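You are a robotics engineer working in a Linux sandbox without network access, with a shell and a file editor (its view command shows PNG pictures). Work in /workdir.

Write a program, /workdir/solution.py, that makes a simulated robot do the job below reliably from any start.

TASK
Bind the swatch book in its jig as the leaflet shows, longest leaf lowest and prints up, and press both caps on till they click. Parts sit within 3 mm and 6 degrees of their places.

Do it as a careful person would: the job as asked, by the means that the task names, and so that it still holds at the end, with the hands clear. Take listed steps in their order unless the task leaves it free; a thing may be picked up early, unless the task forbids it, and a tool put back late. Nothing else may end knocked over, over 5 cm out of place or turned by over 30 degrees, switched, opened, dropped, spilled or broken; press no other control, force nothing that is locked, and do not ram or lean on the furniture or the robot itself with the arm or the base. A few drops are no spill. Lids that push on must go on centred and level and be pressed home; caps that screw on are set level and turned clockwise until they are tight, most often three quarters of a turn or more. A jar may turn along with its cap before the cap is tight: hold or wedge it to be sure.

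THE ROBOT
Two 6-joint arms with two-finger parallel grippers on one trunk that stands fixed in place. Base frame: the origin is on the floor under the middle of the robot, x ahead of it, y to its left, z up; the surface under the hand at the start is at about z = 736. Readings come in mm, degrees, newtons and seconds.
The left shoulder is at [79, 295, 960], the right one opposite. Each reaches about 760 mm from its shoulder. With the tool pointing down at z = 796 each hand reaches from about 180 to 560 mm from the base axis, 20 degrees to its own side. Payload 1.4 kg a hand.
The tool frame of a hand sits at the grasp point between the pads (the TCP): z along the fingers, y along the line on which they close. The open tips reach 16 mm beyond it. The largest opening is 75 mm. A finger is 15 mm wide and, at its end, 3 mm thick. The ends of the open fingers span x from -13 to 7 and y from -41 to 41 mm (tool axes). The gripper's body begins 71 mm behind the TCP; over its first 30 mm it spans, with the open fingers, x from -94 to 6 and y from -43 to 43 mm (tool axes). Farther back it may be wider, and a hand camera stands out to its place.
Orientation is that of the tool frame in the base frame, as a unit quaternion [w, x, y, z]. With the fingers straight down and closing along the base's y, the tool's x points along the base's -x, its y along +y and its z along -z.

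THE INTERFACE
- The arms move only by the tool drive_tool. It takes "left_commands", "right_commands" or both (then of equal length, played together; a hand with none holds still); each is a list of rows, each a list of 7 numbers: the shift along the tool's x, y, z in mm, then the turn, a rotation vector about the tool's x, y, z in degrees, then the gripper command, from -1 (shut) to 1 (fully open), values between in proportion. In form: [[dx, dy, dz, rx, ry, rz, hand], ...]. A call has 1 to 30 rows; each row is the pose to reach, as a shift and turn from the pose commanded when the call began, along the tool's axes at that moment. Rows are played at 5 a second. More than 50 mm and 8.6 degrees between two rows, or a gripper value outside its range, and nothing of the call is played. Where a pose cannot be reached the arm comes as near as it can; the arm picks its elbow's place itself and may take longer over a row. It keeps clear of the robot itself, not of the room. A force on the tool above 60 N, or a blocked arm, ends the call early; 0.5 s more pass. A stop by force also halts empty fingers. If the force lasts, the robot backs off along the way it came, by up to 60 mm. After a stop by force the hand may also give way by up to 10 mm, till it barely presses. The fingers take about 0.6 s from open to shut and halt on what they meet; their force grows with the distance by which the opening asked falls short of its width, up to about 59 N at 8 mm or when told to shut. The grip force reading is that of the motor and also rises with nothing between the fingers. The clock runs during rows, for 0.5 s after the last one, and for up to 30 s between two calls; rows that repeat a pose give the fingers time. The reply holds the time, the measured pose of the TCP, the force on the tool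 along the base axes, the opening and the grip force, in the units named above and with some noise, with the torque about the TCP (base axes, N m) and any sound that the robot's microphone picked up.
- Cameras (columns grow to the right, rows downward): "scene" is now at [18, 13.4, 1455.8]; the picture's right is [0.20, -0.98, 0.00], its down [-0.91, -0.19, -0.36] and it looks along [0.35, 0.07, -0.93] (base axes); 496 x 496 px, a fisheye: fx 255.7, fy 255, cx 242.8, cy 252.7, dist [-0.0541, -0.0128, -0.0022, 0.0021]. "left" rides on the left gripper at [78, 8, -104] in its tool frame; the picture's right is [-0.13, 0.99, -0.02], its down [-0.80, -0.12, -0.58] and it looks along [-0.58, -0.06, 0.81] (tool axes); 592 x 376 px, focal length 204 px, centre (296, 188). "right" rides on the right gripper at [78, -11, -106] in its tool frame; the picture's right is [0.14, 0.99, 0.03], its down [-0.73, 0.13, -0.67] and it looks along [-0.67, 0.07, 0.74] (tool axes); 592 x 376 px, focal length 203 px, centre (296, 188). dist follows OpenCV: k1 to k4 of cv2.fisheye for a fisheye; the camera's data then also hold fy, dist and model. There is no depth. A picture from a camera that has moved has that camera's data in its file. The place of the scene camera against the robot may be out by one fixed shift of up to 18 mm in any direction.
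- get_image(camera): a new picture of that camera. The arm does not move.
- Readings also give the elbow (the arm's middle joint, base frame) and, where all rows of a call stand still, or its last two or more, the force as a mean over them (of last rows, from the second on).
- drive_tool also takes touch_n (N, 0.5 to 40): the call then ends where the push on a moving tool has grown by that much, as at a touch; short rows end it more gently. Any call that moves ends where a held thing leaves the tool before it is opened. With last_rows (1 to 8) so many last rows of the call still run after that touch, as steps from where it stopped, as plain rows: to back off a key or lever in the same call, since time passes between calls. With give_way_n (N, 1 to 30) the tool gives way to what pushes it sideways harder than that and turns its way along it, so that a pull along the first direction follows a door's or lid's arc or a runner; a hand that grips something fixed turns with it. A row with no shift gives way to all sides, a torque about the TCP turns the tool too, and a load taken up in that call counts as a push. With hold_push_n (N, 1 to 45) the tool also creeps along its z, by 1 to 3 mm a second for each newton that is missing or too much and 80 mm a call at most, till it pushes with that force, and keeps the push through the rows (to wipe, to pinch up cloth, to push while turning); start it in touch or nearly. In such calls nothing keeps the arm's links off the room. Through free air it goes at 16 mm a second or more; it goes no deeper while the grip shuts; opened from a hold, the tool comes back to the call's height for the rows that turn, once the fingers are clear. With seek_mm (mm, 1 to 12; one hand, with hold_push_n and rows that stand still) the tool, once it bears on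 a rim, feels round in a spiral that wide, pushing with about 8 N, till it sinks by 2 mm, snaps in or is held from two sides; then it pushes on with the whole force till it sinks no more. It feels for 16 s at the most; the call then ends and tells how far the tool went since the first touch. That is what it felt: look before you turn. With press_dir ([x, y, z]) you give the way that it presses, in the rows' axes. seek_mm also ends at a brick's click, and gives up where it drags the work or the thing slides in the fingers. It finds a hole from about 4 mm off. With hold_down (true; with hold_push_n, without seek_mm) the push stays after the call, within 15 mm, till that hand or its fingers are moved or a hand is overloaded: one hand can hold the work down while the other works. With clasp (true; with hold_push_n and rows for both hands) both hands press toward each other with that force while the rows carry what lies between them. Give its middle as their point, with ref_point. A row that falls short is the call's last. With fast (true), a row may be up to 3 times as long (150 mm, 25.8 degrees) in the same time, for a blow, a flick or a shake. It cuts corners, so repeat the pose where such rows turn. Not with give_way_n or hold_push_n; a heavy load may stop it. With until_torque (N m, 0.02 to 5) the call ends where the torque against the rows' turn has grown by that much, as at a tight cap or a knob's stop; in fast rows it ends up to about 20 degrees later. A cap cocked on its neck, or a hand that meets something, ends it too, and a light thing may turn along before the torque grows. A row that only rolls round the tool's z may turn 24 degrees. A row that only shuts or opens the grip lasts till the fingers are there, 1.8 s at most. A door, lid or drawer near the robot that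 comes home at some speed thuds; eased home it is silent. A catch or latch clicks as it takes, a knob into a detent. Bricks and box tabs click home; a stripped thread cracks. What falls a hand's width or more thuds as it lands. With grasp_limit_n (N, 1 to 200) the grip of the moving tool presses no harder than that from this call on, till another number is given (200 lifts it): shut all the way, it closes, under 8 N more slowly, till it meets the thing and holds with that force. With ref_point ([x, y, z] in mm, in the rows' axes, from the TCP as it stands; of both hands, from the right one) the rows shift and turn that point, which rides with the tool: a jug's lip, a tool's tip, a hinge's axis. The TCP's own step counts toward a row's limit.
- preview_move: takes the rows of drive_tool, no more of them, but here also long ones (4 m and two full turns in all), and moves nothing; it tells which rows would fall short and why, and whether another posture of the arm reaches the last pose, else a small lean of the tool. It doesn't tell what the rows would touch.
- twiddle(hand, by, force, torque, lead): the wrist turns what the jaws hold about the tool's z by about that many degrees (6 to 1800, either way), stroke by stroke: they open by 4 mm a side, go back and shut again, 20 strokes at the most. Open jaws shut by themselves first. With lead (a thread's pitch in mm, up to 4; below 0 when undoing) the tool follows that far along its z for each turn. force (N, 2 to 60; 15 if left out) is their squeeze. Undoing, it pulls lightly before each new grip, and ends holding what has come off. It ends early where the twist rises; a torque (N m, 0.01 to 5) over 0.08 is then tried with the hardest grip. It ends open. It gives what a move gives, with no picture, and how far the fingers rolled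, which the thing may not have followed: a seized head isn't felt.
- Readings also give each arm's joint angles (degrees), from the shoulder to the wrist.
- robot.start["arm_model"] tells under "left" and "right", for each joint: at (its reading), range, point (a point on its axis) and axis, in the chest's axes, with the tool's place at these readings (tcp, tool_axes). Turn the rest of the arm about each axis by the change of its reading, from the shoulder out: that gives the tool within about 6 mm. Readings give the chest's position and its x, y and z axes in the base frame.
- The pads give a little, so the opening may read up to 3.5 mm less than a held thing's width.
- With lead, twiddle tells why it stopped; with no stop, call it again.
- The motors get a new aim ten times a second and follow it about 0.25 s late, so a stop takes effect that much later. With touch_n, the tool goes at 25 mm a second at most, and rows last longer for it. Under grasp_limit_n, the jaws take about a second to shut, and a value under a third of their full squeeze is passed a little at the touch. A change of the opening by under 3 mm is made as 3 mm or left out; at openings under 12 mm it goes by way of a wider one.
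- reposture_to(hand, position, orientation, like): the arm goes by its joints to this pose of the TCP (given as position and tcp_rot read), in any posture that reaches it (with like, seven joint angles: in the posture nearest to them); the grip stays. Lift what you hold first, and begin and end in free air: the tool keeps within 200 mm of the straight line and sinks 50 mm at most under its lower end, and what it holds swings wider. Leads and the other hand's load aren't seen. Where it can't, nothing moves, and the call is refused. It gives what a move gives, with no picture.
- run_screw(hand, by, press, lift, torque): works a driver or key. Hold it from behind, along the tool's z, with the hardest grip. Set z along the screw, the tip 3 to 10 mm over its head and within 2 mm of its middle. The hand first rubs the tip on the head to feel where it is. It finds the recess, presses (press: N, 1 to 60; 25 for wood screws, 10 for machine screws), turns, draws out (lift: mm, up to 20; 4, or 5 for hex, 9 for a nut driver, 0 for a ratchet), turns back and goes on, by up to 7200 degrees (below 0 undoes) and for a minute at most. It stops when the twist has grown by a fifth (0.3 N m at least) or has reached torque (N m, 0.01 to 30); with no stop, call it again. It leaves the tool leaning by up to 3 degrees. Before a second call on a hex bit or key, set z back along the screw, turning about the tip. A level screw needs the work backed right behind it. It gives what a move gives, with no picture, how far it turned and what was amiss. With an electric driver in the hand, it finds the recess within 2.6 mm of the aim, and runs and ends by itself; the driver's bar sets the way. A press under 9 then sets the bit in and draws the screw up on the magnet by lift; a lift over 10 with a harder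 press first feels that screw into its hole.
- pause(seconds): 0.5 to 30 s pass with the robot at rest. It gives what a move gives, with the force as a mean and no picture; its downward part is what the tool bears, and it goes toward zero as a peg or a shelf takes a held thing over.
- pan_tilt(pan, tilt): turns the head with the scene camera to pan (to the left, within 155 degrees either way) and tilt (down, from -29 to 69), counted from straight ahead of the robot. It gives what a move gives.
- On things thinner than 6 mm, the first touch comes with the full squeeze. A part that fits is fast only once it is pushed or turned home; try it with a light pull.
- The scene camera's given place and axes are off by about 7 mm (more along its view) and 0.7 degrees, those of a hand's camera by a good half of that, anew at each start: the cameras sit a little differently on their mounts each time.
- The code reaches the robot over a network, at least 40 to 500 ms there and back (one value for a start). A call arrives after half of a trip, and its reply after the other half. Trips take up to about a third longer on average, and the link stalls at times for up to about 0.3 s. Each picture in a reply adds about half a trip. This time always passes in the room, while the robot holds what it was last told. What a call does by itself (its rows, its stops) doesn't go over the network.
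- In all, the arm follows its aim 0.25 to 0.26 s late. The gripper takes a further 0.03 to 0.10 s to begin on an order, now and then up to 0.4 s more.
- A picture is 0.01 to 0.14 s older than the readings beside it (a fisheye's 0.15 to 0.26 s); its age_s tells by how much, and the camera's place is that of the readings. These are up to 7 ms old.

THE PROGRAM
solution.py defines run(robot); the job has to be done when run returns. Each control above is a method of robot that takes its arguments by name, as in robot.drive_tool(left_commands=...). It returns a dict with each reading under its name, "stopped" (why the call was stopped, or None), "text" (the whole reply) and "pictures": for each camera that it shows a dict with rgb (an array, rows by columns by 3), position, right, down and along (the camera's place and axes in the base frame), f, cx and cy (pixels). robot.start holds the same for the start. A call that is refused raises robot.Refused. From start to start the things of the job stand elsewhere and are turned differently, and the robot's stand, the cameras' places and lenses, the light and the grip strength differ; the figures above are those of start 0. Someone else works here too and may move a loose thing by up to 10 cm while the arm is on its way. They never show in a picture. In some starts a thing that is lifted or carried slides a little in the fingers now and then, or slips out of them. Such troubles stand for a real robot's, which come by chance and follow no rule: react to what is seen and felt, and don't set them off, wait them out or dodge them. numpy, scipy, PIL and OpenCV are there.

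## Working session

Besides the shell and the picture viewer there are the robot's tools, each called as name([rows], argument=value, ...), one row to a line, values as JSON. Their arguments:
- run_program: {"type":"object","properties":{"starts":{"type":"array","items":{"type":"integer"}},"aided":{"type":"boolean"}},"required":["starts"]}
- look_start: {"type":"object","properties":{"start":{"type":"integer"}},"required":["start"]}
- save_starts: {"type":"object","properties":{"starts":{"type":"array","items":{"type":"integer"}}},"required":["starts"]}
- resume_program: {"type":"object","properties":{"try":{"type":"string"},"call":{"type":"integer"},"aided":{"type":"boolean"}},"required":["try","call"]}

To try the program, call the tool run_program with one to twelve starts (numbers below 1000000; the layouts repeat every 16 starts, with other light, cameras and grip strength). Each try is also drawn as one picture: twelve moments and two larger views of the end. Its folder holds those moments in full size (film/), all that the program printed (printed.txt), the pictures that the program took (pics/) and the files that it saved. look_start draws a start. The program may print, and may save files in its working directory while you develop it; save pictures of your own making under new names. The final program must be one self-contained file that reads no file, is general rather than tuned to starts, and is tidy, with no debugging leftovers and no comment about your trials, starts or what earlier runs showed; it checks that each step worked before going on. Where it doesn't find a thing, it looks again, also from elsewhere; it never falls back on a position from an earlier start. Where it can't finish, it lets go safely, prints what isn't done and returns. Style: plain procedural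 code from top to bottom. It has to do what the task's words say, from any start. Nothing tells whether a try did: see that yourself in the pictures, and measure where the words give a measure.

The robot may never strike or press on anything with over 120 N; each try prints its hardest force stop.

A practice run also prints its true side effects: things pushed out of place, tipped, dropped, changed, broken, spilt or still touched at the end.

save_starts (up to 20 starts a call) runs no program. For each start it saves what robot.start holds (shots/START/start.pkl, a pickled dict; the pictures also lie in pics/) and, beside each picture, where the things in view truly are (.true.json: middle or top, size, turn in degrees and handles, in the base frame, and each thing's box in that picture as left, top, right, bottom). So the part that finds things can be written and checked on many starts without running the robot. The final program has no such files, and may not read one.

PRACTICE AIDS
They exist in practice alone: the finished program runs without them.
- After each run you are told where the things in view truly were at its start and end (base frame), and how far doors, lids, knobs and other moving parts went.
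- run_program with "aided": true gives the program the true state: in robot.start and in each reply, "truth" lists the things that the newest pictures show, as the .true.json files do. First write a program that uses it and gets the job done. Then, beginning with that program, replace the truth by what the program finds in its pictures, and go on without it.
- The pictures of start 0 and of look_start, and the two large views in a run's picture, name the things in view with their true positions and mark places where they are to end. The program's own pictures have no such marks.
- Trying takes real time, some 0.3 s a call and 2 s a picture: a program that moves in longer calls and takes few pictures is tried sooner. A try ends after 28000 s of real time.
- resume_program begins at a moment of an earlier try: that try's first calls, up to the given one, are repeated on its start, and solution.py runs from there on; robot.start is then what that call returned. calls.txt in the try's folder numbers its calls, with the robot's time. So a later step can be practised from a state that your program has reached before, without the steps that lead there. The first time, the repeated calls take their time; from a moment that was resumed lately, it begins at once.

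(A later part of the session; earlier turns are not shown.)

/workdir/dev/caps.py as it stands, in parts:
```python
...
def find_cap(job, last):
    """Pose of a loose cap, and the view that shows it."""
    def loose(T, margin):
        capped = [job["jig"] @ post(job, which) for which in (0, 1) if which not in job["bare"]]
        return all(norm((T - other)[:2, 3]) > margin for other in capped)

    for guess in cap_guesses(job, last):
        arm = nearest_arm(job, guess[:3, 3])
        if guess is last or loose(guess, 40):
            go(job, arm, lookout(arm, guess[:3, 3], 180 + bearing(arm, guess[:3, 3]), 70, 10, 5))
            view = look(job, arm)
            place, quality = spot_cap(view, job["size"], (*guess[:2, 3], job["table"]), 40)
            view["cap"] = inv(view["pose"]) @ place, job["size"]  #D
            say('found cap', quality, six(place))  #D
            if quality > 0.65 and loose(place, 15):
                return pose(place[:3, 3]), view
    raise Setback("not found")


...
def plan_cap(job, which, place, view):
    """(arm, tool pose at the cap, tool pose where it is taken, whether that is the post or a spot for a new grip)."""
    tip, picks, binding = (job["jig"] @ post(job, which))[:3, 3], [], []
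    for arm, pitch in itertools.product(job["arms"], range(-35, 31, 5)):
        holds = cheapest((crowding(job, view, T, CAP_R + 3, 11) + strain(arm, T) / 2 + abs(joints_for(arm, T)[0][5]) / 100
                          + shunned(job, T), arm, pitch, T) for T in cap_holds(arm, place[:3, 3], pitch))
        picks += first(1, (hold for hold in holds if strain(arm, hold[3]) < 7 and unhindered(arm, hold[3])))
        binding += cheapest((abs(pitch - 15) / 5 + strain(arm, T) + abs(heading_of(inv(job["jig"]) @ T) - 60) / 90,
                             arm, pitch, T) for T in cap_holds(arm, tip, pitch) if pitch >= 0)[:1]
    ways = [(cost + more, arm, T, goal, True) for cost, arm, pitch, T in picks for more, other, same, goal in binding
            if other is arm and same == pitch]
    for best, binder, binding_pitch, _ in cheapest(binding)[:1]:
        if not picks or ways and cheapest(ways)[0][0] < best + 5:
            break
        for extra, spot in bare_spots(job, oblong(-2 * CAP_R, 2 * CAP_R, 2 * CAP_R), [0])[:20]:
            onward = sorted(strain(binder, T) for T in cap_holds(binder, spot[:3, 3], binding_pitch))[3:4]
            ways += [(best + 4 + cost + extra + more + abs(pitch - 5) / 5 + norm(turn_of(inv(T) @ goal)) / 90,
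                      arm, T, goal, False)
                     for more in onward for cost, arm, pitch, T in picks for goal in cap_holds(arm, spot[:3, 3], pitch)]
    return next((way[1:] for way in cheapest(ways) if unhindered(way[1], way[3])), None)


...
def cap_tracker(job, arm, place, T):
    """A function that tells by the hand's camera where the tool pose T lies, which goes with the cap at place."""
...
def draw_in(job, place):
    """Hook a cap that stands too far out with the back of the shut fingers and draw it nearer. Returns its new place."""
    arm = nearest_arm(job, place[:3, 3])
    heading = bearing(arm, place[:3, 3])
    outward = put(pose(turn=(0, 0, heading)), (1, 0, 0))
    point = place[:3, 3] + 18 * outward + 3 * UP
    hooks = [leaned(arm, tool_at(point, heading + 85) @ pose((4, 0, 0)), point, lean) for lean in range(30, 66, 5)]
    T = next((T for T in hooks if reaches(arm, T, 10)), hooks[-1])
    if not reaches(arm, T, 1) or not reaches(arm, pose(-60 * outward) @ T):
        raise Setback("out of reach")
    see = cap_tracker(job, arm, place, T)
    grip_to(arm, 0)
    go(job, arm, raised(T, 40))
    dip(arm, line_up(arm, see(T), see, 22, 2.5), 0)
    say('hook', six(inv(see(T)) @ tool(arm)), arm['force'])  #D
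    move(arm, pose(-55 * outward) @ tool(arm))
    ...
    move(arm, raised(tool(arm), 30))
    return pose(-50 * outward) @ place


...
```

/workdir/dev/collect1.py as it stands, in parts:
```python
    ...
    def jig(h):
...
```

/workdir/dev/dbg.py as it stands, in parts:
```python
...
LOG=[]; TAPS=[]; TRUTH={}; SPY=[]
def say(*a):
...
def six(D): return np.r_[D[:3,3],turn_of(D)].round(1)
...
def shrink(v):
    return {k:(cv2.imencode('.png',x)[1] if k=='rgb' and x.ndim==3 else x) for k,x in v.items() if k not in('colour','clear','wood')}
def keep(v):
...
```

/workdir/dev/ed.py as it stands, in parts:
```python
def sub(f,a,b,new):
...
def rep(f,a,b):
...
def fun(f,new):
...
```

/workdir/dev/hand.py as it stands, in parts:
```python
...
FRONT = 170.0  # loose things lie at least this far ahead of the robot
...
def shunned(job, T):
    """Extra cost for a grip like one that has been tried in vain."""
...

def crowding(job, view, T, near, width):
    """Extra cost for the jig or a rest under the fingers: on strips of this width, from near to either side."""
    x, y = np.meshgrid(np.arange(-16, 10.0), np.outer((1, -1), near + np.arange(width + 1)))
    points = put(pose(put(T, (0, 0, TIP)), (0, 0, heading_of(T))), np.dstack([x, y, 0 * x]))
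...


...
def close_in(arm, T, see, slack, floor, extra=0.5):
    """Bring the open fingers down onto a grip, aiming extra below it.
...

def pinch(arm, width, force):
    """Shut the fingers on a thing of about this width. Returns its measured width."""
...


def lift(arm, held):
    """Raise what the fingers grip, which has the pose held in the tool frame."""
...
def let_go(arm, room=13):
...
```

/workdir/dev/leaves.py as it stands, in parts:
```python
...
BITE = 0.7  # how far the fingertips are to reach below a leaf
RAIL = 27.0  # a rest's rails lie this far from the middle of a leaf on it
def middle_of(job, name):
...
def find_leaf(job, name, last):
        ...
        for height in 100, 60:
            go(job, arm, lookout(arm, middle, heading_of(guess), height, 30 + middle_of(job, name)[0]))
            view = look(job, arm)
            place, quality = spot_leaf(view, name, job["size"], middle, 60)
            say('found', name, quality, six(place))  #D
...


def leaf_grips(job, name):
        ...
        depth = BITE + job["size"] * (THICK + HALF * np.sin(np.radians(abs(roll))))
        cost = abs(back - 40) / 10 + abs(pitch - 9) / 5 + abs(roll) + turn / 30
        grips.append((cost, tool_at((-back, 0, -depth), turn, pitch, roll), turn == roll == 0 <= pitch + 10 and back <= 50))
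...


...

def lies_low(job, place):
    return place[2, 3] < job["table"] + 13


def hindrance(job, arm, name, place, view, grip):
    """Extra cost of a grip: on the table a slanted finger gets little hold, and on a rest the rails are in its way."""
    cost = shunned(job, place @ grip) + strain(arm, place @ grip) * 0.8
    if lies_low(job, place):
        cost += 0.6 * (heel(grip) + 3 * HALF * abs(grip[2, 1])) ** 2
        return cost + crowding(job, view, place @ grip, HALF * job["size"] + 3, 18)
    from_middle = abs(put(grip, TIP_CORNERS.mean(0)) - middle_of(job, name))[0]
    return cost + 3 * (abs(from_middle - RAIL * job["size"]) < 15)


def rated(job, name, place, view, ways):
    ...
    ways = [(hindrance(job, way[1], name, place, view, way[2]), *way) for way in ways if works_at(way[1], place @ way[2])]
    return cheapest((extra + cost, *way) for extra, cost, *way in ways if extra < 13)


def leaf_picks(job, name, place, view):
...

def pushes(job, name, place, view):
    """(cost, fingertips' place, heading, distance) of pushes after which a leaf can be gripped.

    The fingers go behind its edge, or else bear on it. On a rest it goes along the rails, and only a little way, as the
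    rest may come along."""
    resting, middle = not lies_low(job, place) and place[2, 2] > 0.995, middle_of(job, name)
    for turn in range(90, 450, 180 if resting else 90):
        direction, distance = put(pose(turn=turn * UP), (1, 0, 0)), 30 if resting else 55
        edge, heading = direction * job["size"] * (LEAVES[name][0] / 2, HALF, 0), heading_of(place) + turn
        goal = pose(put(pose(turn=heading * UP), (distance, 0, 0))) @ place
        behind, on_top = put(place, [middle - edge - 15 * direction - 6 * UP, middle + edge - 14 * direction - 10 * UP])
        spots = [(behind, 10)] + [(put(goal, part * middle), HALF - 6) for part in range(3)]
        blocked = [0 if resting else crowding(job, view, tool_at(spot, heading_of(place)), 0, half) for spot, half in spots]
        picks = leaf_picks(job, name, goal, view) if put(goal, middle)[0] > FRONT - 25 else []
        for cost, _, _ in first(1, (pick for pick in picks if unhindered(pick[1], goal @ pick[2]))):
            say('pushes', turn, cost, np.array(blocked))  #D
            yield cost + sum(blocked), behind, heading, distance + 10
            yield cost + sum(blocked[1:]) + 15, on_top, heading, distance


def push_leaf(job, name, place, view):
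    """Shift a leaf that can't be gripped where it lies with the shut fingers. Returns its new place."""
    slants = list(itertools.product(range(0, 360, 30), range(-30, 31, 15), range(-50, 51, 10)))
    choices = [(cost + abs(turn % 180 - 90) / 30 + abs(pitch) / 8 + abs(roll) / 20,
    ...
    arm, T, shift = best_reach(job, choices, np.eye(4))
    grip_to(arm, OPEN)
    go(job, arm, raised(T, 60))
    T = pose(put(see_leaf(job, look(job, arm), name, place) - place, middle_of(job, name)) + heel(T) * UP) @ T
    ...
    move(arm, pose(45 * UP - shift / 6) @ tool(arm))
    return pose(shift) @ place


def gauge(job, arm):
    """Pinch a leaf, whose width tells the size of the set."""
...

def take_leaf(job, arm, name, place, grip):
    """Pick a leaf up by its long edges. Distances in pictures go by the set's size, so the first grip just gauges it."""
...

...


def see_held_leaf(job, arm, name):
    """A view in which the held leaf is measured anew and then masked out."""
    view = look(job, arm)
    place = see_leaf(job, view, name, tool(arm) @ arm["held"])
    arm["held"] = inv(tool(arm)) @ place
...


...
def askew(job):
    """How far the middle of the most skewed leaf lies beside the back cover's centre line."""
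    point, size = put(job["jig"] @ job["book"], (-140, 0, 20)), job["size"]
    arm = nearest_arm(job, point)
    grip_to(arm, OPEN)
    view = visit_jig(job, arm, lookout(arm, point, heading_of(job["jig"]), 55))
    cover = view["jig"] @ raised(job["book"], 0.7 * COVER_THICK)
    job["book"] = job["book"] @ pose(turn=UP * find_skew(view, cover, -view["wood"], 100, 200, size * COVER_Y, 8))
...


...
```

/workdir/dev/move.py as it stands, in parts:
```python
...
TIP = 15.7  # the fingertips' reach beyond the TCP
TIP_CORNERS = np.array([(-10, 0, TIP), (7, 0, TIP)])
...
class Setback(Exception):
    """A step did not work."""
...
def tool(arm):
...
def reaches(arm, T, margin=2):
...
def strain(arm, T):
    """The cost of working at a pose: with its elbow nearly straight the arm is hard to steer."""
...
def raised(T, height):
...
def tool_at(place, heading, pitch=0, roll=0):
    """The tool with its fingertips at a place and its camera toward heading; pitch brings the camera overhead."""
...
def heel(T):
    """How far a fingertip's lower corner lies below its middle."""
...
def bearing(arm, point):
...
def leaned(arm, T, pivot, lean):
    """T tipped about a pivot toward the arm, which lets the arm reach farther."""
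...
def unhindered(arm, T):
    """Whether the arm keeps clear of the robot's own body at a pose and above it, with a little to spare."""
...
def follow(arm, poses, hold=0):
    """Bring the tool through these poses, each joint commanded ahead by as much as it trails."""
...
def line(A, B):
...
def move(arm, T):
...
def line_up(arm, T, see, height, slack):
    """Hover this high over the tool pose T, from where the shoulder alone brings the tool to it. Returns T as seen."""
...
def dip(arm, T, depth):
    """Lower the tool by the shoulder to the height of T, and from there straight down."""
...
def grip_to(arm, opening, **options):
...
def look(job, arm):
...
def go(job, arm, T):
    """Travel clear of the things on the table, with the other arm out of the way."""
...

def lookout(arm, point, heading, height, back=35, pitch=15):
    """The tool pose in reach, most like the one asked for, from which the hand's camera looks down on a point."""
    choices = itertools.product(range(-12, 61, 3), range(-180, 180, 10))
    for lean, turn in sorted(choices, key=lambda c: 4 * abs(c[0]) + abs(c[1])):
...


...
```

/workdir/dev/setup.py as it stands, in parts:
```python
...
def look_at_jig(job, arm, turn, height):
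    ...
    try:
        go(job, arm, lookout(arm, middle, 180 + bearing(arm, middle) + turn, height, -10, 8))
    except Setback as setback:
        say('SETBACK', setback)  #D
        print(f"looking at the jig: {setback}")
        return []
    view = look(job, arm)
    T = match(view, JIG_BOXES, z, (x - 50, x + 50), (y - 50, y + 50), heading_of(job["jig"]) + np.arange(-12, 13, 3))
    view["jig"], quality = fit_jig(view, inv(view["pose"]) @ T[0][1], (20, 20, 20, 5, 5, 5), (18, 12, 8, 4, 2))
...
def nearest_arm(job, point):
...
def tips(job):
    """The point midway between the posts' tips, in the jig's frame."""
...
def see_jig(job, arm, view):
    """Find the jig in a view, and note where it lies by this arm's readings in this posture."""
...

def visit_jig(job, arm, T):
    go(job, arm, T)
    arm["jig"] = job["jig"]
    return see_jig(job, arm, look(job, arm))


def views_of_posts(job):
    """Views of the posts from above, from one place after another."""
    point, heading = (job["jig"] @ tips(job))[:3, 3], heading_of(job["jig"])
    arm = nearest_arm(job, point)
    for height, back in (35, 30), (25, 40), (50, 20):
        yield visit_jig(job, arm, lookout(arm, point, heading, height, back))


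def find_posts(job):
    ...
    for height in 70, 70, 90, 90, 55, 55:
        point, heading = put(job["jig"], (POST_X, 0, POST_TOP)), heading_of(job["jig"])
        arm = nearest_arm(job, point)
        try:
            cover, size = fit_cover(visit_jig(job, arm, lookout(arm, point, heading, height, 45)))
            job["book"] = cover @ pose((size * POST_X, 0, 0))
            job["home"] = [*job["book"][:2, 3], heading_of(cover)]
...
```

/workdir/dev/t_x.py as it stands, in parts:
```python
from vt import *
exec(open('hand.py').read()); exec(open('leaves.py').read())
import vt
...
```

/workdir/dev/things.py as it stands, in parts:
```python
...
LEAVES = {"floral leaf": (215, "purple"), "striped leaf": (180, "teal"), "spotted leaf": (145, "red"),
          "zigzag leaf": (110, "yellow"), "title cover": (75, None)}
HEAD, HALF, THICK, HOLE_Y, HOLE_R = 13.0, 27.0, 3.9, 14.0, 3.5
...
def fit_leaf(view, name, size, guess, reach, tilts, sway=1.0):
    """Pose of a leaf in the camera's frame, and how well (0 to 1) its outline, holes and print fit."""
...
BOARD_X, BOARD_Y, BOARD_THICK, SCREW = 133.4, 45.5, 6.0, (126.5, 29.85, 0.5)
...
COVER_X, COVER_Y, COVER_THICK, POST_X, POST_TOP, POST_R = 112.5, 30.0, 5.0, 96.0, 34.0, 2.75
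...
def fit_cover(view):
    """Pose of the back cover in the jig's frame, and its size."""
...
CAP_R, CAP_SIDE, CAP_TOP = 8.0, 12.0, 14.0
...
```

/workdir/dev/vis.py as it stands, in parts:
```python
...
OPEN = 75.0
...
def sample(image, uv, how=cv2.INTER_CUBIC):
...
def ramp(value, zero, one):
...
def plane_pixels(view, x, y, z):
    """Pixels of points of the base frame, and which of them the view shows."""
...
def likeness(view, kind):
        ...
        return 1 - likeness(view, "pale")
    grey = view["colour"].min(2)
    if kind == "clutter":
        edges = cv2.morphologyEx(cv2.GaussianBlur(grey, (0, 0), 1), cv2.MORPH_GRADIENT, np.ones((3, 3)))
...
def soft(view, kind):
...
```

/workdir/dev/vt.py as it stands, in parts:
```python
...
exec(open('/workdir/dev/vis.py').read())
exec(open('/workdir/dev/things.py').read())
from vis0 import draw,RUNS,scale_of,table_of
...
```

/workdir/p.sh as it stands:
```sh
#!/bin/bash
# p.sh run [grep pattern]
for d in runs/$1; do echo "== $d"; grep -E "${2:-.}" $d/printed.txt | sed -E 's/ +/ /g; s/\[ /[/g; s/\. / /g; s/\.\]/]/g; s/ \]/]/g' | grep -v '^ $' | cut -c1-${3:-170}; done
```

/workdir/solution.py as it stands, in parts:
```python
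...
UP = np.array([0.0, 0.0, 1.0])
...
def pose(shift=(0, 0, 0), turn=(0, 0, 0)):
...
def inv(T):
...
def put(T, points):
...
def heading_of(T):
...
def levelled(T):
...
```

View /workdir/pics/a.png

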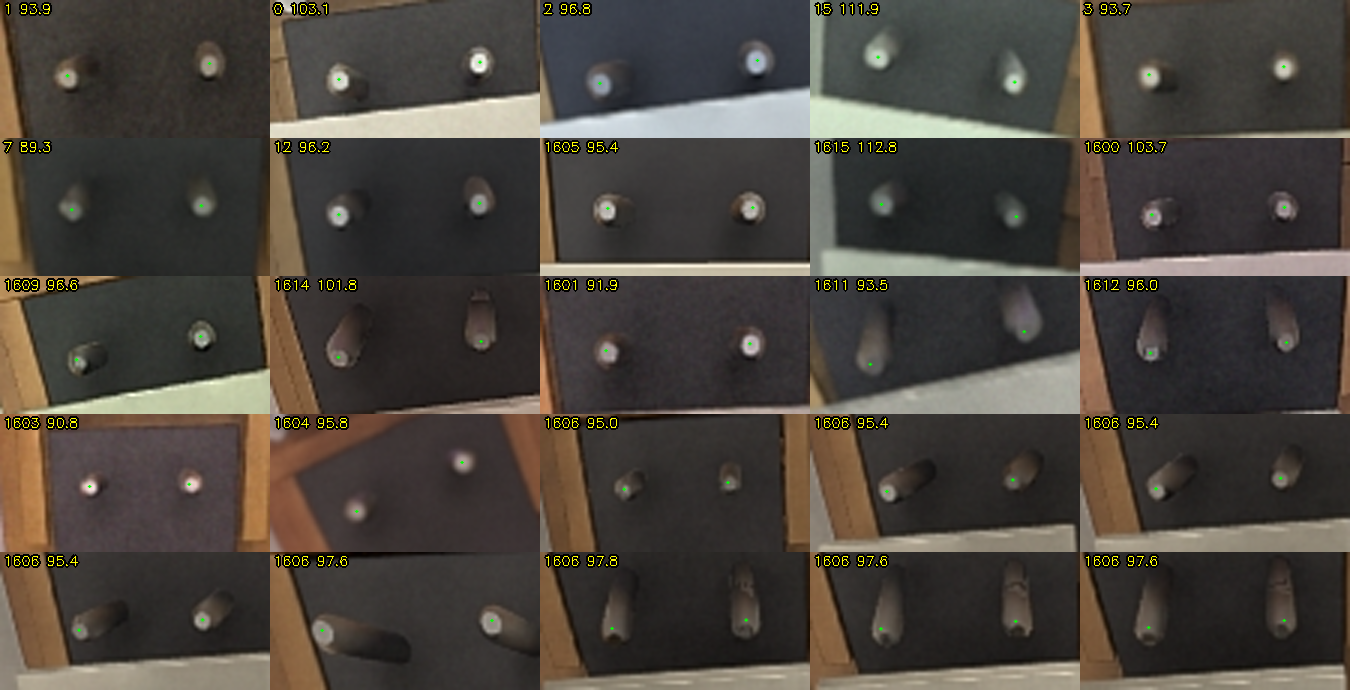

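```bash
cd /workdir/dev && cp -r /workdir/dev /tmp/dev_bak8 2>/dev/null; cat > /tmp/e.py <<'P'
from ed import *
fun('things.py','''
def leaf_near(view, name, size, guess, held=False):
    """Like fit_leaf, searching no farther from the guess than it has to. In the fingers a leaf hardly tilts."""
    seen, quality = None, -9
    for reach, tilts, enough in (0, (0,), 0.85), (10, (0,), 0.5 if held else 0.7), (16, (0, 7, -7, 15, -15), 0):
        other, better = fit_leaf(view, name, size, guess, reach, tilts, 0.3 if held else 1.0)
        if better > quality + 0.06:
            seen, quality = other, better
        if quality > enough:
            break
    view["leaf"] = name, seen, size  #D
    view["q"] = quality  #D
    return seen, quality
''')
rep('vis.py','''    grey = view["colour"].min(2)
    if kind == "clutter":''','''    if kind == "tinted":
        return ramp(sat, 0.17, 0.28)
    grey = view["colour"].min(2)
    if kind == "clutter":''')
# looking down with open fingers
fun('move.py','''
def lookout(arm, point, heading, height, back=35, pitch=15):
''')
rep('move.py','def lookout(arm, point, heading, height, back=35, pitch=15):','''def look_down(job, arm, point, heading, height, back=35, pitch=15):
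    """A view of a point past the open fingers, from the pose in reach that is most like the one asked for."""
    choices = itertools.product(range(-12, 61, 3), range(-180, 180, 10))
    for lean, turn in sorted(choices, key=lambda c: 4 * abs(c[0]) + abs(c[1])):
        T = leaned(arm, pose(point, (0, 0, heading + turn)) @ tool_at((-back, 0, height), 0, pitch), point, lean)
        if reaches(arm, T, 3) and unhindered(arm, T):
            arm["opening"] = OPEN
            go(job, arm, T)
            view = look(job, arm)
            view["tinted"] = soft(view, "tinted")
            return view
    raise Setback("out of reach")''')
rep('setup.py','''        go(job, arm, lookout(arm, middle, 180 + bearing(arm, middle) + turn, height, -10, 8))
''','''        view = look_down(job, arm, middle, 180 + bearing(arm, middle) + turn, height, -10, 8)
''')
rep('setup.py','''        return []
    view = look(job, arm)
''','''        return []
''')
fun('setup.py','''
def visit_jig(job, arm, T):
    go(job, arm, T)
    arm["jig"] = job["jig"]
    return see_jig(job, arm, look(job, arm))


def inspect(job, point, height, back):
    """A view of a point of the jig's frame, with the jig found in it."""
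    point = put(job["jig"], point)
    arm = nearest_arm(job, point)
    arm["jig"] = job["jig"]
    return see_jig(job, arm, look_down(job, arm, point, heading_of(job["jig"]), height, back))
''')
fun('setup.py','''
def views_of_posts(job):
    """Views of the posts from above, from one place after another."""
    return (inspect(job, tips(job)[:3, 3], height, back) for height, back in ((35, 30), (25, 40), (50, 20)))
''')
rep('setup.py','''        point, heading = put(job["jig"], (POST_X, 0, POST_TOP)), heading_of(job["jig"])
        arm = nearest_arm(job, point)
        try:
            cover, size = fit_cover(visit_jig(job, arm, lookout(arm, point, heading, height, 45)))
''','''        try:
            cover, size = fit_cover(inspect(job, (POST_X, 0, POST_TOP), height, 45))
''')
rep('leaves.py','''            go(job, arm, lookout(arm, middle, heading_of(guess), height, 30 + middle_of(job, name)[0]))
            view = look(job, arm)
''','''            view = look_down(job, arm, middle, heading_of(guess), height, 30 + middle_of(job, name)[0])
''')
rep('leaves.py','''    point, size = put(job["jig"] @ job["book"], (-140, 0, 20)), job["size"]
    arm = nearest_arm(job, point)
    grip_to(arm, OPEN)
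    view = visit_jig(job, arm, lookout(arm, point, heading_of(job["jig"]), 55))
''','''    view, size = inspect(job, put(job["book"], (-140, 0, 20)), 55, 35), job["size"]
''')
rep('caps.py','''            go(job, arm, lookout(arm, guess[:3, 3], 180 + bearing(arm, guess[:3, 3]), 70, 10, 5))
            view = look(job, arm)
''','''            view = look_down(job, arm, guess[:3, 3], 180 + bearing(arm, guess[:3, 3]), 70, 10, 5)
''')
# crowding
fun('hand.py','''
def crowding(job, view, T, near, width):
''')
rep('hand.py','def crowding(job, view, T, near, width):','''def occupied(job, view, T, xs, ys):
    """Extra cost for the jig or other things on a grid of points about T."""
    x, y = np.meshgrid(xs, ys)
    points = put(levelled(T), np.dstack([x, y, 0 * x]))
    uv, seen = plane_pixels(view, *points.transpose(2, 0, 1))
    over_jig = (abs(put(inv(job["jig"]), points)[..., :2]) < (BOARD_X, BOARD_Y)).all(2)
    return 60 * np.maximum(over_jig, np.where(seen, sample(view["tinted"], uv), 0.1)).mean()


def crowding(job, view, T, half):
    """Extra cost for what lies under the fingers when they stand open round a thing of this half width."""
    return occupied(job, view, T @ pose((0, 0, TIP)), range(-16, 10), np.outer((1, -1), half + np.arange(5, 16)))''')
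rep('caps.py','crowding(job, view, T, CAP_R + 3, 11)','crowding(job, view, T, CAP_R)')
rep('hand.py','def pinch(arm','''def shove(job, arm, T, see, shift):
    """Bring the shut fingers down to the tool pose T, and push what lies before them by shift."""
    grip_to(arm, 0)
    go(job, arm, raised(T, 45))
    T = line_up(arm, see(T), see, 22, 2.5)
    dip(arm, T, 0)
    say('shove', six(inv(see(T)) @ tool(arm)), arm['force'], shift)  #D
    follow(arm, line(T, pose(shift) @ T), 3)
    say('shoved', look(job, arm)['n'], arm['force'], six(inv(pose(shift) @ T) @ tool(arm)))  #D
    move(arm, pose(40 * UP - shift / 6) @ tool(arm))


def pinch(arm''')
sub('caps.py','''    see = cap_tracker(job, arm, place, T)
    grip_to(arm, 0)
    go(job, arm, raised(T, 40))''','    return pose(-50','''    shove(job, arm, T, cap_tracker(job, arm, place, T), -55 * outward)
''')
# leaves
rep('leaves.py','cost = abs(back - 40) / 10 + abs(pitch','cost = max(back - 40, (40 - back) * middle / 35) / 10 + abs(pitch')
fun('leaves.py','''
def lies_low(job, place):
    return place[2, 3] < job["table"] + 13


def on_book(job, T):
    return (abs(put(inv(job["jig"]) @ T, (0, 0, TIP))[:2]) < (BOARD_X, BOARD_Y)).all()


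def sidestep(job, view, place, grip):
    """(cost, shift across the leaf) that keeps the open fingers off what stands beside a leaf on the table."""
    return min((abs(y) / 2 + crowding(job, view, place @ pose((0, y, 0)) @ grip, HALF * job["size"]), y)
               for y in (0, 2, -2, 4, -4))
''')
fun('leaves.py','''
def hindrance(job, arm, name, place, view, grip):
    """Extra cost of a grip: on a flat top a slanted finger gets little hold, and on a rest the rails are in its way."""
    cost = shunned(job, place @ grip) + strain(arm, place @ grip) * 0.8
    if lies_low(job, place) or on_book(job, place @ grip):
        cost += 0.6 * (heel(grip) + 3 * HALF * abs(grip[2, 1])) ** 2
        return cost + (sidestep(job, view, place, grip)[0] if lies_low(job, place) else 0)
    from_middle = abs(put(grip, TIP_CORNERS.mean(0)) - middle_of(job, name))[0]
    return cost + 3 * (abs(from_middle - RAIL * job["size"]) < 15)
''')
rep('leaves.py','if extra < 13)','if extra < 17)')
fun('leaves.py','''
def see_leaf(job, view, name, guess, held=False):
    seen, quality = leaf_near(view, name, job["size"], inv(view["pose"]) @ guess, held)
    if quality < (0.5 if held else 0.6):
        say('leaf quality', quality)  #D
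        raise Setback("not where it was expected")
    return view["pose"] @ seen


def leaf_tracker(job, arm, name, grip):
    """A function that tells by the hand's camera where a tool pose lies that is given in the leaf's frame."""
    return lambda T: see_leaf(job, look(job, arm), name, T @ inv(grip)) @ grip
''')
rep('leaves.py','see_leaf(job, view, name, tool(arm) @ arm["held"])','see_leaf(job, view, name, tool(arm) @ arm["held"], True)')
fun('leaves.py','''
def pushes(job, name, place, view):
    """(cost, fingertips' place, heading, distance) of pushes after which a leaf can be gripped.

    The fingers go behind its edge, or else bear on it. On a rest it goes along the rails; on the table it should meet
    nothing and stay near the jig."""
    resting, middle = not lies_low(job, place) and place[2, 2] > 0.995, middle_of(job, name)
    halves = job["size"] * np.array([LEAVES[name][0] / 2, HALF])
    for turn in (90, 270) if resting and not on_book(job, place @ pose(middle)) else (0, 90, 180, 270):
        T, (near, wide, distance) = place @ pose(middle, turn * UP), (*halves[::-1], 30) if turn % 180 else (*halves, 50)
        goal = pose(put(pose(turn=heading_of(T) * UP), (distance, 0, 0))) @ place
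        before, after = (abs(put(inv(job["jig"]) @ X, middle)[1]) for X in (place, goal))
        behind, ahead = 0, 0
        if not resting:
            behind = occupied(job, view, T, -near - np.arange(5, 25), range(-10, 11))
            ahead = 2 * occupied(job, view, T, near + np.arange(5, distance), np.arange(-wide, wide))
            ahead += max(0, after - max(before, 120)) / 2
        picks = leaf_picks(job, name, goal, dict(view, tinted=view["wood"])) if put(goal, middle)[0] > FRONT - 25 else []
        for cost, _, _ in first(1, (pick for pick in picks if unhindered(pick[1], goal @ pick[2]))):
            say('pushes', turn, cost, behind, ahead)  #D
            yield cost + ahead + behind, put(T, (-near - 15, 0, -6 if resting else -3.5)), heading_of(T), distance + 10
            yield cost + ahead + 15, put(T, (near - 14, 0, -10)), heading_of(T), distance
''')
sub('leaves.py','''    grip_to(arm, OPEN)
    go(job, arm, raised(T, 60))''','    return pose(shift) @ place','''    T = raised(T, heel(T))
    shove(job, arm, T, leaf_tracker(job, arm, name, inv(place) @ T), shift)
''')
fun('leaves.py','''
def take_leaf(job, arm, name, place, view, grip):
    """Pick a leaf up by its long edges. Distances in pictures go by the set's size, so the first grip only gauges it."""
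    job["tried"].append(place @ grip)
    floor, extra, slack, aside = BITE + heel(grip), 0.5, 1.5, 0
    if lies_low(job, place):
        grip, floor, extra, aside = raised(grip, floor), 0.5, 2.5, sidestep(job, view, place, grip)[1]
    elif on_book(job, place @ grip):
        grip, floor, slack = raised(grip, floor + 0.6), 0, 0.6
    aim = pose((0, aside, 0)) @ grip
    see = leaf_tracker(job, arm, name, aim)
    grip_to(arm, 2 * HALF * job["size"] + 14)
    go(job, arm, raised(place @ aim, 45))
    T = see(place @ aim)
    say('take', arm['hand'], six(aim), LOG[-1]['q'], six(T @ inv(aim)))  #D
    if not job["widths"]:
        close_in(arm, raised(T, -2), leaf_tracker(job, arm, name, raised(aim, -2)), 2.3, floor + 5)
        gauge(job, arm)
        let_go(arm, 15)
        T = see(T)
    close_in(arm, T, see, slack, floor, extra)
    gauge(job, arm)
    lift(arm, inv(grip))
    see_held_leaf(job, arm, name)
    say('held', six(grip @ arm['held']))  #D
''')
rep('leaves.py','take_leaf(job, arm, name, place, grip)','take_leaf(job, arm, name, place, view, grip)')
rep('dbg.py',"('colour','clear','wood')","('colour','clear','wood','tinted')")
P
PYTHONPATH=$PYTHONPATH:. python3 /tmp/e.py && cd .. && ./build.sh setup hand leaves caps job dbg && python3 dev/lint.py; grep -n "lookout" solution.py; sed -n '/^def look_down/,/^def survey/p' solution.py; ./p.sh '041*' 'slide|slid|pushes'; ./p.sh '038*' 'slide|slid|pushes'
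```

```text
unused set()
long [474, 500, 541, 1115, 1256, 1309, 1321, 1356, 1364, 1390, 1618, 1632] 1829 lines
def look_down(job, arm, point, heading, height, back=35, pitch=15):
    """A view of a point past the open fingers, from the pose in reach that is most like the one asked for."""
    choices = itertools.product(range(-12, 61, 3), range(-180, 180, 10))
    for lean, turn in sorted(choices, key=lambda c: 4 * abs(c[0]) + abs(c[1])):
        T = leaned(arm, pose(point, (0, 0, heading + turn)) @ tool_at((-back, 0, height), 0, pitch), point, lean)
        if reaches(arm, T, 3) and unhindered(arm, T):
            arm["opening"] = OPEN
            go(job, arm, T)
            view = look(job, arm)
            view["tinted"] = soft(view, "tinted")
            return view
    raise Setback("out of reach")


def survey(job):
== runs/041_start1618
#50 pushes [(68, array([68., 0., 0]))]
#60 slide [-113.5 -4.1 9.3 -119.3 -119.3 -15.7] [68 0 0] [175.5 490.4 746.8 -2.1 -5 111.5] [25.02 16.02 134.77 40.04 -2.51 4.97]
#64 slid 64 [-2.3, -5.3, 3.8] [1.5 -2.1 2.3 0.8 0.4 -0.1]
== runs/038_start1601
#10 slide [-23.3 -5.4 14.8 -160 -0 -0] [-0 -40 0 0 0 0] [628.4 -226.2 782.9 -0.8 -0.6 -82.9] [15.03 56.98 55.87 50.41 3.82 -82.28]
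#14 slid 14 [9.5, 1.0, 1.2] [0.7 0.2 2 0.2 0.4 -0.3]
```

run_program(starts=[1631,1618,1601,1603,1604,1606,1607,1615], aided=true)

```text
start 1631: the program ran to its end; ended at 2953 s after 1503 calls; force stops 0; side effects: none; picture: runs/044_start1631/film.png
truly, at the start (base frame, mm): floral swatch leaf middle [529.0, 156.0, 757.0], turned -70.0 degrees; striped swatch leaf middle [421.0, -377.0, 757.0], turned 73.0 degrees; spotted swatch leaf middle [613.0, 187.0, 757.0], turned -70.0 degrees; zigzag swatch leaf middle [444.0, 126.0, 757.0], turned -70.0 degrees; title cover middle [510.0, -408.0, 757.0], turned -108.0 degrees; post cap middle [598.0, -326.0, 741.0], turned -83.0 degrees; post cap middle [389.0, -105.0, 741.0], turned -170.0 degrees; back cover middle [531.0, -108.0, 762.0], turned -93.0 degrees; short leaf rest middle [465.0, -391.0, 744.0], turned -107.0 degrees; long leaf rest middle [529.0, 156.0, 744.0], turned -70.0 degrees
truly, at the end (base frame, mm): floral swatch leaf middle [529.0, -104.0, 751.0], turned -92.0 degrees; striped swatch leaf middle [530.0, -85.0, 755.0], turned -91.0 degrees; spotted swatch leaf middle [531.0, -66.0, 760.0], turned -91.0 degrees; zigzag swatch leaf middle [531.0, -48.0, 764.0], turned -91.0 degrees; title cover middle [530.0, -29.0, 768.0], turned -93.0 degrees; short leaf rest middle [465.0, -391.0, 744.0], turned -107.0 degrees

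start 1618: the program ran to its end; ended at 1658 s after 1882 calls; force stops 0; side effects: none; picture: runs/044_start1618/film.png
truly, at the start (base frame, mm): floral swatch leaf middle [289.0, 464.0, 757.0], turned -73.0 degrees; striped swatch leaf middle [372.0, -198.0, 759.0], turned 75.0 degrees; spotted swatch leaf middle [375.0, 491.0, 754.0], turned -72.0 degrees; zigzag swatch leaf middle [202.0, 438.0, 750.0], turned -75.0 degrees; title cover middle [465.0, -223.0, 759.0], turned 68.0 degrees; post cap middle [443.0, 72.0, 744.0], turned -15.0 degrees; post cap middle [281.0, 13.0, 744.0], turned 123.0 degrees; short leaf rest middle [417.0, -210.0, 747.0], turned -105.0 degrees; long leaf rest middle [346.0, 455.0, 746.0], turned -108.0 degrees; back cover middle [371.0, 123.0, 760.0], turned -83.0 degrees
truly, at the end (base frame, mm): floral swatch leaf middle [370.0, 125.0, 750.0], turned -83.0 degrees; striped swatch leaf middle [368.0, 143.0, 754.0], turned -83.0 degrees; spotted swatch leaf middle [366.0, 161.0, 758.0], turned -83.0 degrees; zigzag swatch leaf middle [364.0, 178.0, 762.0], turned -84.0 degrees; title cover middle [362.0, 196.0, 766.0], turned -84.0 degrees; post cap middle [374.0, 222.0, 776.0], turned -64.0 degrees; post cap middle [345.0, 219.0, 776.0], turned 123.0 degrees; long leaf rest middle [348.0, 456.0, 746.0], turned -109.0 degrees; short leaf rest middle [416.0, -210.0, 747.0], turned -105.0 degrees; back cover middle [371.0, 123.0, 760.0], turned -83.0 degrees

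start 1601: the program ran to its end; ended at 1493 s after 667 calls; force stops 0; side effects: none; picture: runs/044_start1601/film.png
truly, at the start (base frame, mm): floral swatch leaf middle [445.0, 367.0, 772.0], turned -82.0 degrees; striped swatch leaf middle [531.0, -214.0, 771.0], turned 94.0 degrees; spotted swatch leaf middle [536.0, 379.0, 772.0], turned -82.0 degrees; zigzag swatch leaf middle [354.0, 354.0, 772.0], turned -82.0 degrees; title cover middle [616.0, -205.0, 771.0], turned 96.0 degrees; post cap middle [529.0, 51.0, 755.0], turned 79.0 degrees; post cap middle [348.0, -33.0, 755.0], turned -95.0 degrees; long leaf rest middle [445.0, 367.0, 759.0], turned -82.0 degrees; short leaf rest middle [574.0, -211.0, 759.0], turned -86.0 degrees
truly, at the end (base frame, mm): floral swatch leaf middle [462.0, 92.0, 761.0], turned -85.0 degrees; striped swatch leaf middle [460.0, 109.0, 765.0], turned -85.0 degrees; spotted swatch leaf middle [458.0, 126.0, 769.0], turned -86.0 degrees; zigzag swatch leaf middle [457.0, 142.0, 772.0], turned -86.0 degrees; title cover middle [456.0, 159.0, 776.0], turned -86.0 degrees; post cap middle [468.0, 183.0, 785.0], turned 28.0 degrees; post cap middle [441.0, 180.0, 785.0], turned 176.0 degrees; long leaf rest middle [452.0, 368.0, 759.0], turned -83.0 degrees

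start 1603: the program ran to its end; ended at 1305 s after 784 calls; force stops 0; side effects: none; picture: runs/044_start1603/film.png
truly, at the start (base frame, mm): floral swatch leaf middle [348.0, 452.0, 769.0], turned -90.0 degrees; striped swatch leaf middle [431.0, -168.0, 766.0], turned 96.0 degrees; spotted swatch leaf middle [441.0, 451.0, 769.0], turned -90.0 degrees; zigzag swatch leaf middle [255.0, 456.0, 769.0], turned -112.0 degrees; title cover middle [507.0, -180.0, 766.0], turned 77.0 degrees; post cap middle [336.0, -68.0, 752.0], turned -131.0 degrees; post cap middle [501.0, -87.0, 752.0], turned 106.0 degrees; back cover middle [415.0, 135.0, 768.0], turned -83.0 degrees; long leaf rest middle [348.0, 452.0, 756.0], turned -90.0 degrees; short leaf rest middle [466.0, -172.0, 755.0], turned -103.0 degrees
truly, at the end (base frame, mm): floral swatch leaf middle [414.0, 137.0, 758.0], turned -83.0 degrees; striped swatch leaf middle [412.0, 154.0, 762.0], turned -83.0 degrees; spotted swatch leaf middle [410.0, 170.0, 766.0], turned -83.0 degrees; zigzag swatch leaf middle [408.0, 187.0, 770.0], turned -83.0 degrees; title cover middle [406.0, 203.0, 774.0], turned -83.0 degrees; post cap middle [390.0, 225.0, 783.0], turned -179.0 degrees; post cap middle [416.0, 228.0, 783.0], turned -32.0 degrees; long leaf rest middle [350.0, 449.0, 756.0], turned -90.0 degrees

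start 1604: the program ran to its end; ended at 1385 s after 625 calls; force stops 0; side effects: none; picture: runs/044_start1604/film.png
truly, at the start (base frame, mm): floral swatch leaf middle [495.0, 236.0, 767.0], turned -95.0 degrees; striped swatch leaf middle [393.0, -297.0, 768.0], turned 93.0 degrees; spotted swatch leaf middle [590.0, 228.0, 767.0], turned -95.0 degrees; zigzag swatch leaf middle [394.0, 226.0, 767.0], turned -91.0 degrees; title cover middle [482.0, -295.0, 768.0], turned -87.0 degrees; post cap middle [417.0, -444.0, 752.0], turned 65.0 degrees; post cap middle [551.0, -132.0, 752.0], turned -157.0 degrees; short leaf rest middle [439.0, -295.0, 755.0], turned -87.0 degrees; long leaf rest middle [495.0, 236.0, 755.0], turned -95.0 degrees
truly, at the end (base frame, mm): floral swatch leaf middle [489.0, -6.0, 762.0], turned -90.0 degrees; striped swatch leaf middle [489.0, 12.0, 765.0], turned -91.0 degrees; spotted swatch leaf middle [490.0, 30.0, 769.0], turned -90.0 degrees; zigzag swatch leaf middle [490.0, 49.0, 773.0], turned -90.0 degrees; title cover middle [490.0, 67.0, 777.0], turned -91.0 degrees; post cap middle [505.0, 92.0, 785.0], turned -100.0 degrees; post cap middle [476.0, 92.0, 787.0], turned 52.0 degrees; short leaf rest middle [439.0, -295.0, 755.0], turned -87.0 degrees; long leaf rest middle [495.0, 236.0, 755.0], turned -95.0 degrees

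start 1606: the program ran to its end; ended at 1316 s after 656 calls; force stops 0; side effects: none; picture: runs/044_start1606/film.png
truly, at the start (base frame, mm): floral swatch leaf middle [433.0, 346.0, 755.0], turned -106.0 degrees; striped swatch leaf middle [360.0, -192.0, 755.0], turned 97.0 degrees; spotted swatch leaf middle [519.0, 321.0, 755.0], turned -106.0 degrees; zigzag swatch leaf middle [336.0, 392.0, 755.0], turned -121.0 degrees; title cover middle [471.0, -172.0, 755.0], turned -88.0 degrees; post cap middle [398.0, -63.0, 741.0], turned -162.0 degrees; post cap middle [493.0, -291.0, 741.0], turned -6.0 degrees; long leaf rest middle [433.0, 346.0, 743.0], turned -106.0 degrees; back cover middle [452.0, 66.0, 757.0], turned -85.0 degrees; short leaf rest middle [423.0, -173.0, 743.0], turned -85.0 degrees; leaflet middle [661.0, 12.0, 863.0], turned -74.0 degrees
truly, at the end (base frame, mm): floral swatch leaf middle [451.0, 68.0, 747.0], turned -85.0 degrees; striped swatch leaf middle [449.0, 86.0, 751.0], turned -85.0 degrees; spotted swatch leaf middle [448.0, 102.0, 755.0], turned -84.0 degrees; zigzag swatch leaf middle [445.0, 120.0, 759.0], turned -85.0 degrees; title cover middle [444.0, 137.0, 762.0], turned -85.0 degrees; post cap middle [428.0, 160.0, 772.0], turned -72.0 degrees; post cap middle [456.0, 163.0, 772.0], turned -47.0 degrees; long leaf rest middle [428.0, 348.0, 743.0], turned -106.0 degrees; short leaf rest middle [423.0, -173.0, 743.0], turned -85.0 degrees

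start 1607: the program ran to its end; ended at 1239 s after 534 calls; force stops 0; side effects: none; picture: runs/044_start1607/film.png
truly, at the start (base frame, mm): floral swatch leaf middle [390.0, 205.0, 753.0], turned -84.0 degrees; striped swatch leaf middle [365.0, -394.0, 754.0], turned 124.0 degrees; spotted swatch leaf middle [476.0, 214.0, 753.0], turned -84.0 degrees; zigzag swatch leaf middle [327.0, 161.0, 753.0], turned -75.0 degrees; title cover middle [451.0, -346.0, 754.0], turned 125.0 degrees; post cap middle [361.0, -201.0, 739.0], turned -78.0 degrees; post cap middle [610.0, -286.0, 739.0], turned 99.0 degrees; short leaf rest middle [414.0, -375.0, 742.0], turned -54.0 degrees; long leaf rest middle [408.0, 185.0, 741.0], turned -74.0 degrees
truly, at the end (base frame, mm): floral swatch leaf middle [433.0, -62.0, 745.0], turned -87.0 degrees; striped swatch leaf middle [432.0, -46.0, 748.0], turned -87.0 degrees; spotted swatch leaf middle [431.0, -30.0, 752.0], turned -87.0 degrees; zigzag swatch leaf middle [430.0, -14.0, 756.0], turned -87.0 degrees; title cover middle [428.0, 3.0, 759.0], turned -87.0 degrees; post cap middle [415.0, 25.0, 769.0], turned -147.0 degrees; post cap middle [441.0, 27.0, 769.0], turned 147.0 degrees; short leaf rest middle [418.0, -370.0, 742.0], turned -54.0 degrees; long leaf rest middle [408.0, 185.0, 741.0], turned -74.0 degrees

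start 1615: the program ran to its end; ended at 1971 s after 915 calls; force stops 0; side effects: none; picture: runs/044_start1615/film.png
truly, at the start (base frame, mm): floral swatch leaf middle [529.0, 156.0, 757.0], turned -70.0 degrees; striped swatch leaf middle [421.0, -378.0, 757.0], turned 73.0 degrees; spotted swatch leaf middle [613.0, 187.0, 757.0], turned -70.0 degrees; zigzag swatch leaf middle [444.0, 126.0, 757.0], turned -70.0 degrees; title cover middle [510.0, -408.0, 757.0], turned -108.0 degrees; post cap middle [389.0, -105.0, 741.0], turned -170.0 degrees; short leaf rest middle [465.0, -391.0, 744.0], turned -107.0 degrees; long leaf rest middle [529.0, 156.0, 744.0], turned -70.0 degrees
truly, at the end (base frame, mm): floral swatch leaf middle [536.0, -96.0, 751.0], turned -94.0 degrees; striped swatch leaf middle [531.0, -79.0, 770.0], turned -92.0 degrees; spotted swatch leaf middle [613.0, 187.0, 757.0], turned -70.0 degrees; zigzag swatch leaf middle [444.0, 126.0, 757.0], turned -70.0 degrees; title cover middle [501.0, -420.0, 757.0], turned -105.0 degrees; post cap middle [598.0, -326.0, 741.0], turned -83.0 degrees; post cap middle [389.0, -105.0, 741.0], turned -170.0 degrees; short leaf rest middle [453.0, -406.0, 744.0], turned -105.0 degrees
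```

```bash
cd /workdir/dev; python3 -W ignore score.py '044*' | cut -c1-330; cd ..; ./p.sh '044_start1615' 'CHECK|SETBACK|bound|found|scene|entered|tips|take|cover|down' 110 | head -48
```

```text
044_start1601 L1 BOUND  #660 setbacks [('449', 'not where it was expec'), ('565', 'the fingers did not ge')]  dips 7 picks 24/12 
     0.6,-0.2,0 1.0,0.3,0 1.4,0.8,-1 0.8,0.4,-1 1.1,-0.0,-1 caps [6.0, 6.0] moved {'long ': 7, 'back ': 6, 'short': 34}
044_start1603 L3 BOUND  #778 setbacks []  dips 8 picks 14/11 
     -0.4,-0.1,0 0.1,-0.2,0 -0.3,-0.2,0 0.3,-0.3,0 -0.1,-0.2,0 caps [6.0, 6.0] moved {'long ': 3, 'back ': 1, 'short': 2}
044_start1604 L4 BOUND  #614 setbacks []  dips 7 picks 19/13 
     -0.5,0.0,1 -0.5,0.3,0 -0.4,-0.4,1 0.7,-0.0,1 0.7,0.3,0 caps [0.0, 2.0] moved {'short': 0, 'long ': 0, 'back ': 1}
044_start1606 L6 BOUND  #649 setbacks []  dips 9 picks 13/12 
     0.5,-0.2,-1 1.3,-0.1,-1 -0.1,-0.8,0 0.8,0.3,-1 0.4,-0.5,-1 caps [6.0, 6.0] moved {'long ': 5, 'short': 0, 'back ': 1}
044_start1607 L7 BOUND  #527 setbacks []  dips 7 picks 15/10 
     0.6,-0.1,0 0.3,0.1,0 -0.0,0.2,0 -0.3,0.4,0 0.4,1.5,0 caps [5.0, 5.0] moved {'short': 6, 'long ': 0, 'back ': 1}
044_start1615 L15 FAIL  #905 setbacks [('239', 'the jig is not where i'), ('303', 'the jig is not where i'), ('345', 'the jig is not where i'), ('378', 'the jig is not where i'), ('439', 'the jig is not where i'), ('478', 'the jig is not where i'), ('520', 'the jig is not where i'), ('547', 'the jig is not where i'), ('583', 'th
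     1.5,-0.8,0 -0.7,5.4,2 251.6,-57.9,24 160.2,106.5,24 -399.3,11.5,-11 caps [-31.0, -31.0] moved {'short': 19, 'back ': 11, 'long ': 0}
044_start1618 L2 BOUND  #1876 setbacks [('374', 'the arm fell short'), ('446', 'not where it was expec'), ('453', 'the arm fell short'), ('601', 'not where it was expec'), ('1316', 'not where it was expec')]  dips 7 picks 17/12 
     0.6,0.7,0 1.1,0.5,0 1.5,0.3,0 1.0,0.2,-1 1.5,0.0,-1 caps [6.0, 6.0] moved {'long ': 2, 'short': 1, 'back ': 0}
044_start1631 L15 FAIL  #1498 setbacks [('1175', 'not where it was expec'), ('1302', 'not where it was expec'), ('1313', 'not where it was expec'), ('1326', 'not where it was expec'), ('1337', 'not where it was expec'), ('1350', 'not where it was expec'), ('1364', 'not where it was expec'), ('1377', 'not where it was expec'), ('
     0.4,0.0,-1 0.7,-0.6,0 0.9,-1.3,0 0.2,-1.0,0 0.4,0.3,-2 caps [-31.0, 6.0] moved {'short': 0, 'back ': 2, 'long ': 5}
== runs/044_start1615
#41 cover [112.1 13.5 4 0 0 2.1] 1.07 0.768
#43 tips [112.26 15.33] 0.85 True
#43 CHECKPOINT floral leaf
#48 scene floral leaf [(1.07, array([507., 249])), (0.87, array([580., 21])), (0.72, array([497., 274])), (0.6
#51 found floral leaf 0.969 [499.1 251.3 766 1.1 0.5 108.7]
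#59 take left [-33.4 0 9.4 175.7 -0 -39] 0.908 [501.9 247.3 764.9 0.4 -0.2 108.5]
#96 found floral leaf 0.868 [454.2 -50.1 741.5 0.5 -1 84.3]
#99 take right [-42.7 0 13 179.3 0 15.7] 0.952 [453.4 -49 741.4 -0.2 -0.6 84.3]
#112 tips [113.1 14.56] 0.848 True
#142 entered [-1.2 1.3 -9.4 0.8 -0.9 -0.1]
#144 down -1.15
#149 bound floral leaf 0.871 [-1.1 -0.9 0.9 0.1 -0.2 -0.4] 1.07
#149 tips [111.27 13.99] 0.473 True
#149 CHECKPOINT striped leaf
#154 scene striped leaf [(1.25, array([395., -463])), (1.04, array([457., -272])), (0.82, array([388., -488]))
#157 found striped leaf 0.988 [388.6 -467.5 768.3 -2.5 -2.5 -108.1]
#160 take right [-34.1 0 10.3 178.5 0 23.5] 0.89 [390.6 -463.3 766.5 -0.9 -1.5 -107.9]
#179 tips [111.45 14.4] 0.962 True
#189 entered [1.4 -3.4 -0.8 -1.2 -1.2 0.4]
#191 entered [1.6 -4.1 0.2 -1.5 -1.5 -0] again
#194 tips [113.32 12.68] 0.785 True
#237 entered [4 -5.5 -0.8 -1.1 -0.9 -0.1]
#239 SETBACK the jig is not where it was expected
#248 found striped leaf 0.922 [390.6 -462 770.4 -2.5 -2.9 -107.6]
#251 take right [-42.7 0 10.6 179.3 0 15.7] 0.938 [391.2 -459.7 768.2 -1.8 -3.2 -107.4]
#270 tips [118.27 8.44] 0.785 True
#291 entered [1.6 -2.9 2 -1.2 -3.4 -0.1]
#294 tips [119.08 7.04] 0.61 True
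#303 SETBACK the jig is not where it was expected
#312 found striped leaf 0.972 [389.2 -461.1 769.9 -2.5 -2.5 -108.1]
#315 take right [-52.7 0 10.6 179.3 0 15.7] 0.915 [390.1 -458.4 767.8 -1.7 -3 -108.2]
#337 tips [117.48 7.04] 0.821 True
#345 SETBACK the jig is not where it was expected
#354 found striped leaf 0.91 [385.7 -461 770.1 -2.6 -2.7 -108.1]
#357 take right [-35.4 0 9.9 177.3 0 31.3] 0.884 [386.9 -456.3 766.6 -0.8 -1.6 -107.8]
#375 tips [117.28 7.24] 0.814 True
#378 SETBACK the jig is not where it was expected
#387 found striped leaf 0.988 [384.8 -459.7 769.1 -2.5 -2.6 -108.4]
#390 take right [-44.1 0 10.3 178.5 0 23.5] 0.973 [386 -455.6 766.2 -1.4 -1.8 -108.1]
#409 tips [116.48 8.03] 0.779 True
#439 SETBACK the jig is not where it was expected
#448 found striped leaf 0.943 [378.2 -459.2 768.2 -2.4 -2.6 -109.7]
#451 take right [-52.7 0 10.6 179.3 0 15.7] 0.91 [379.7 -454.5 766.2 -1.6 -3.1 -109.4]
#469 tips [117.48 7.64] 0.827 True
#478 SETBACK the jig is not where it was expected
#487 found striped leaf 1 [377.9 -458.9 768.6 -2.3 -2.8 -109.6]
#490 take right [-26.6 0 9.3 175.7 0 39] 0.983 [378.9 -453.7 765.8 -0.6 -1.9 -109.3]
```

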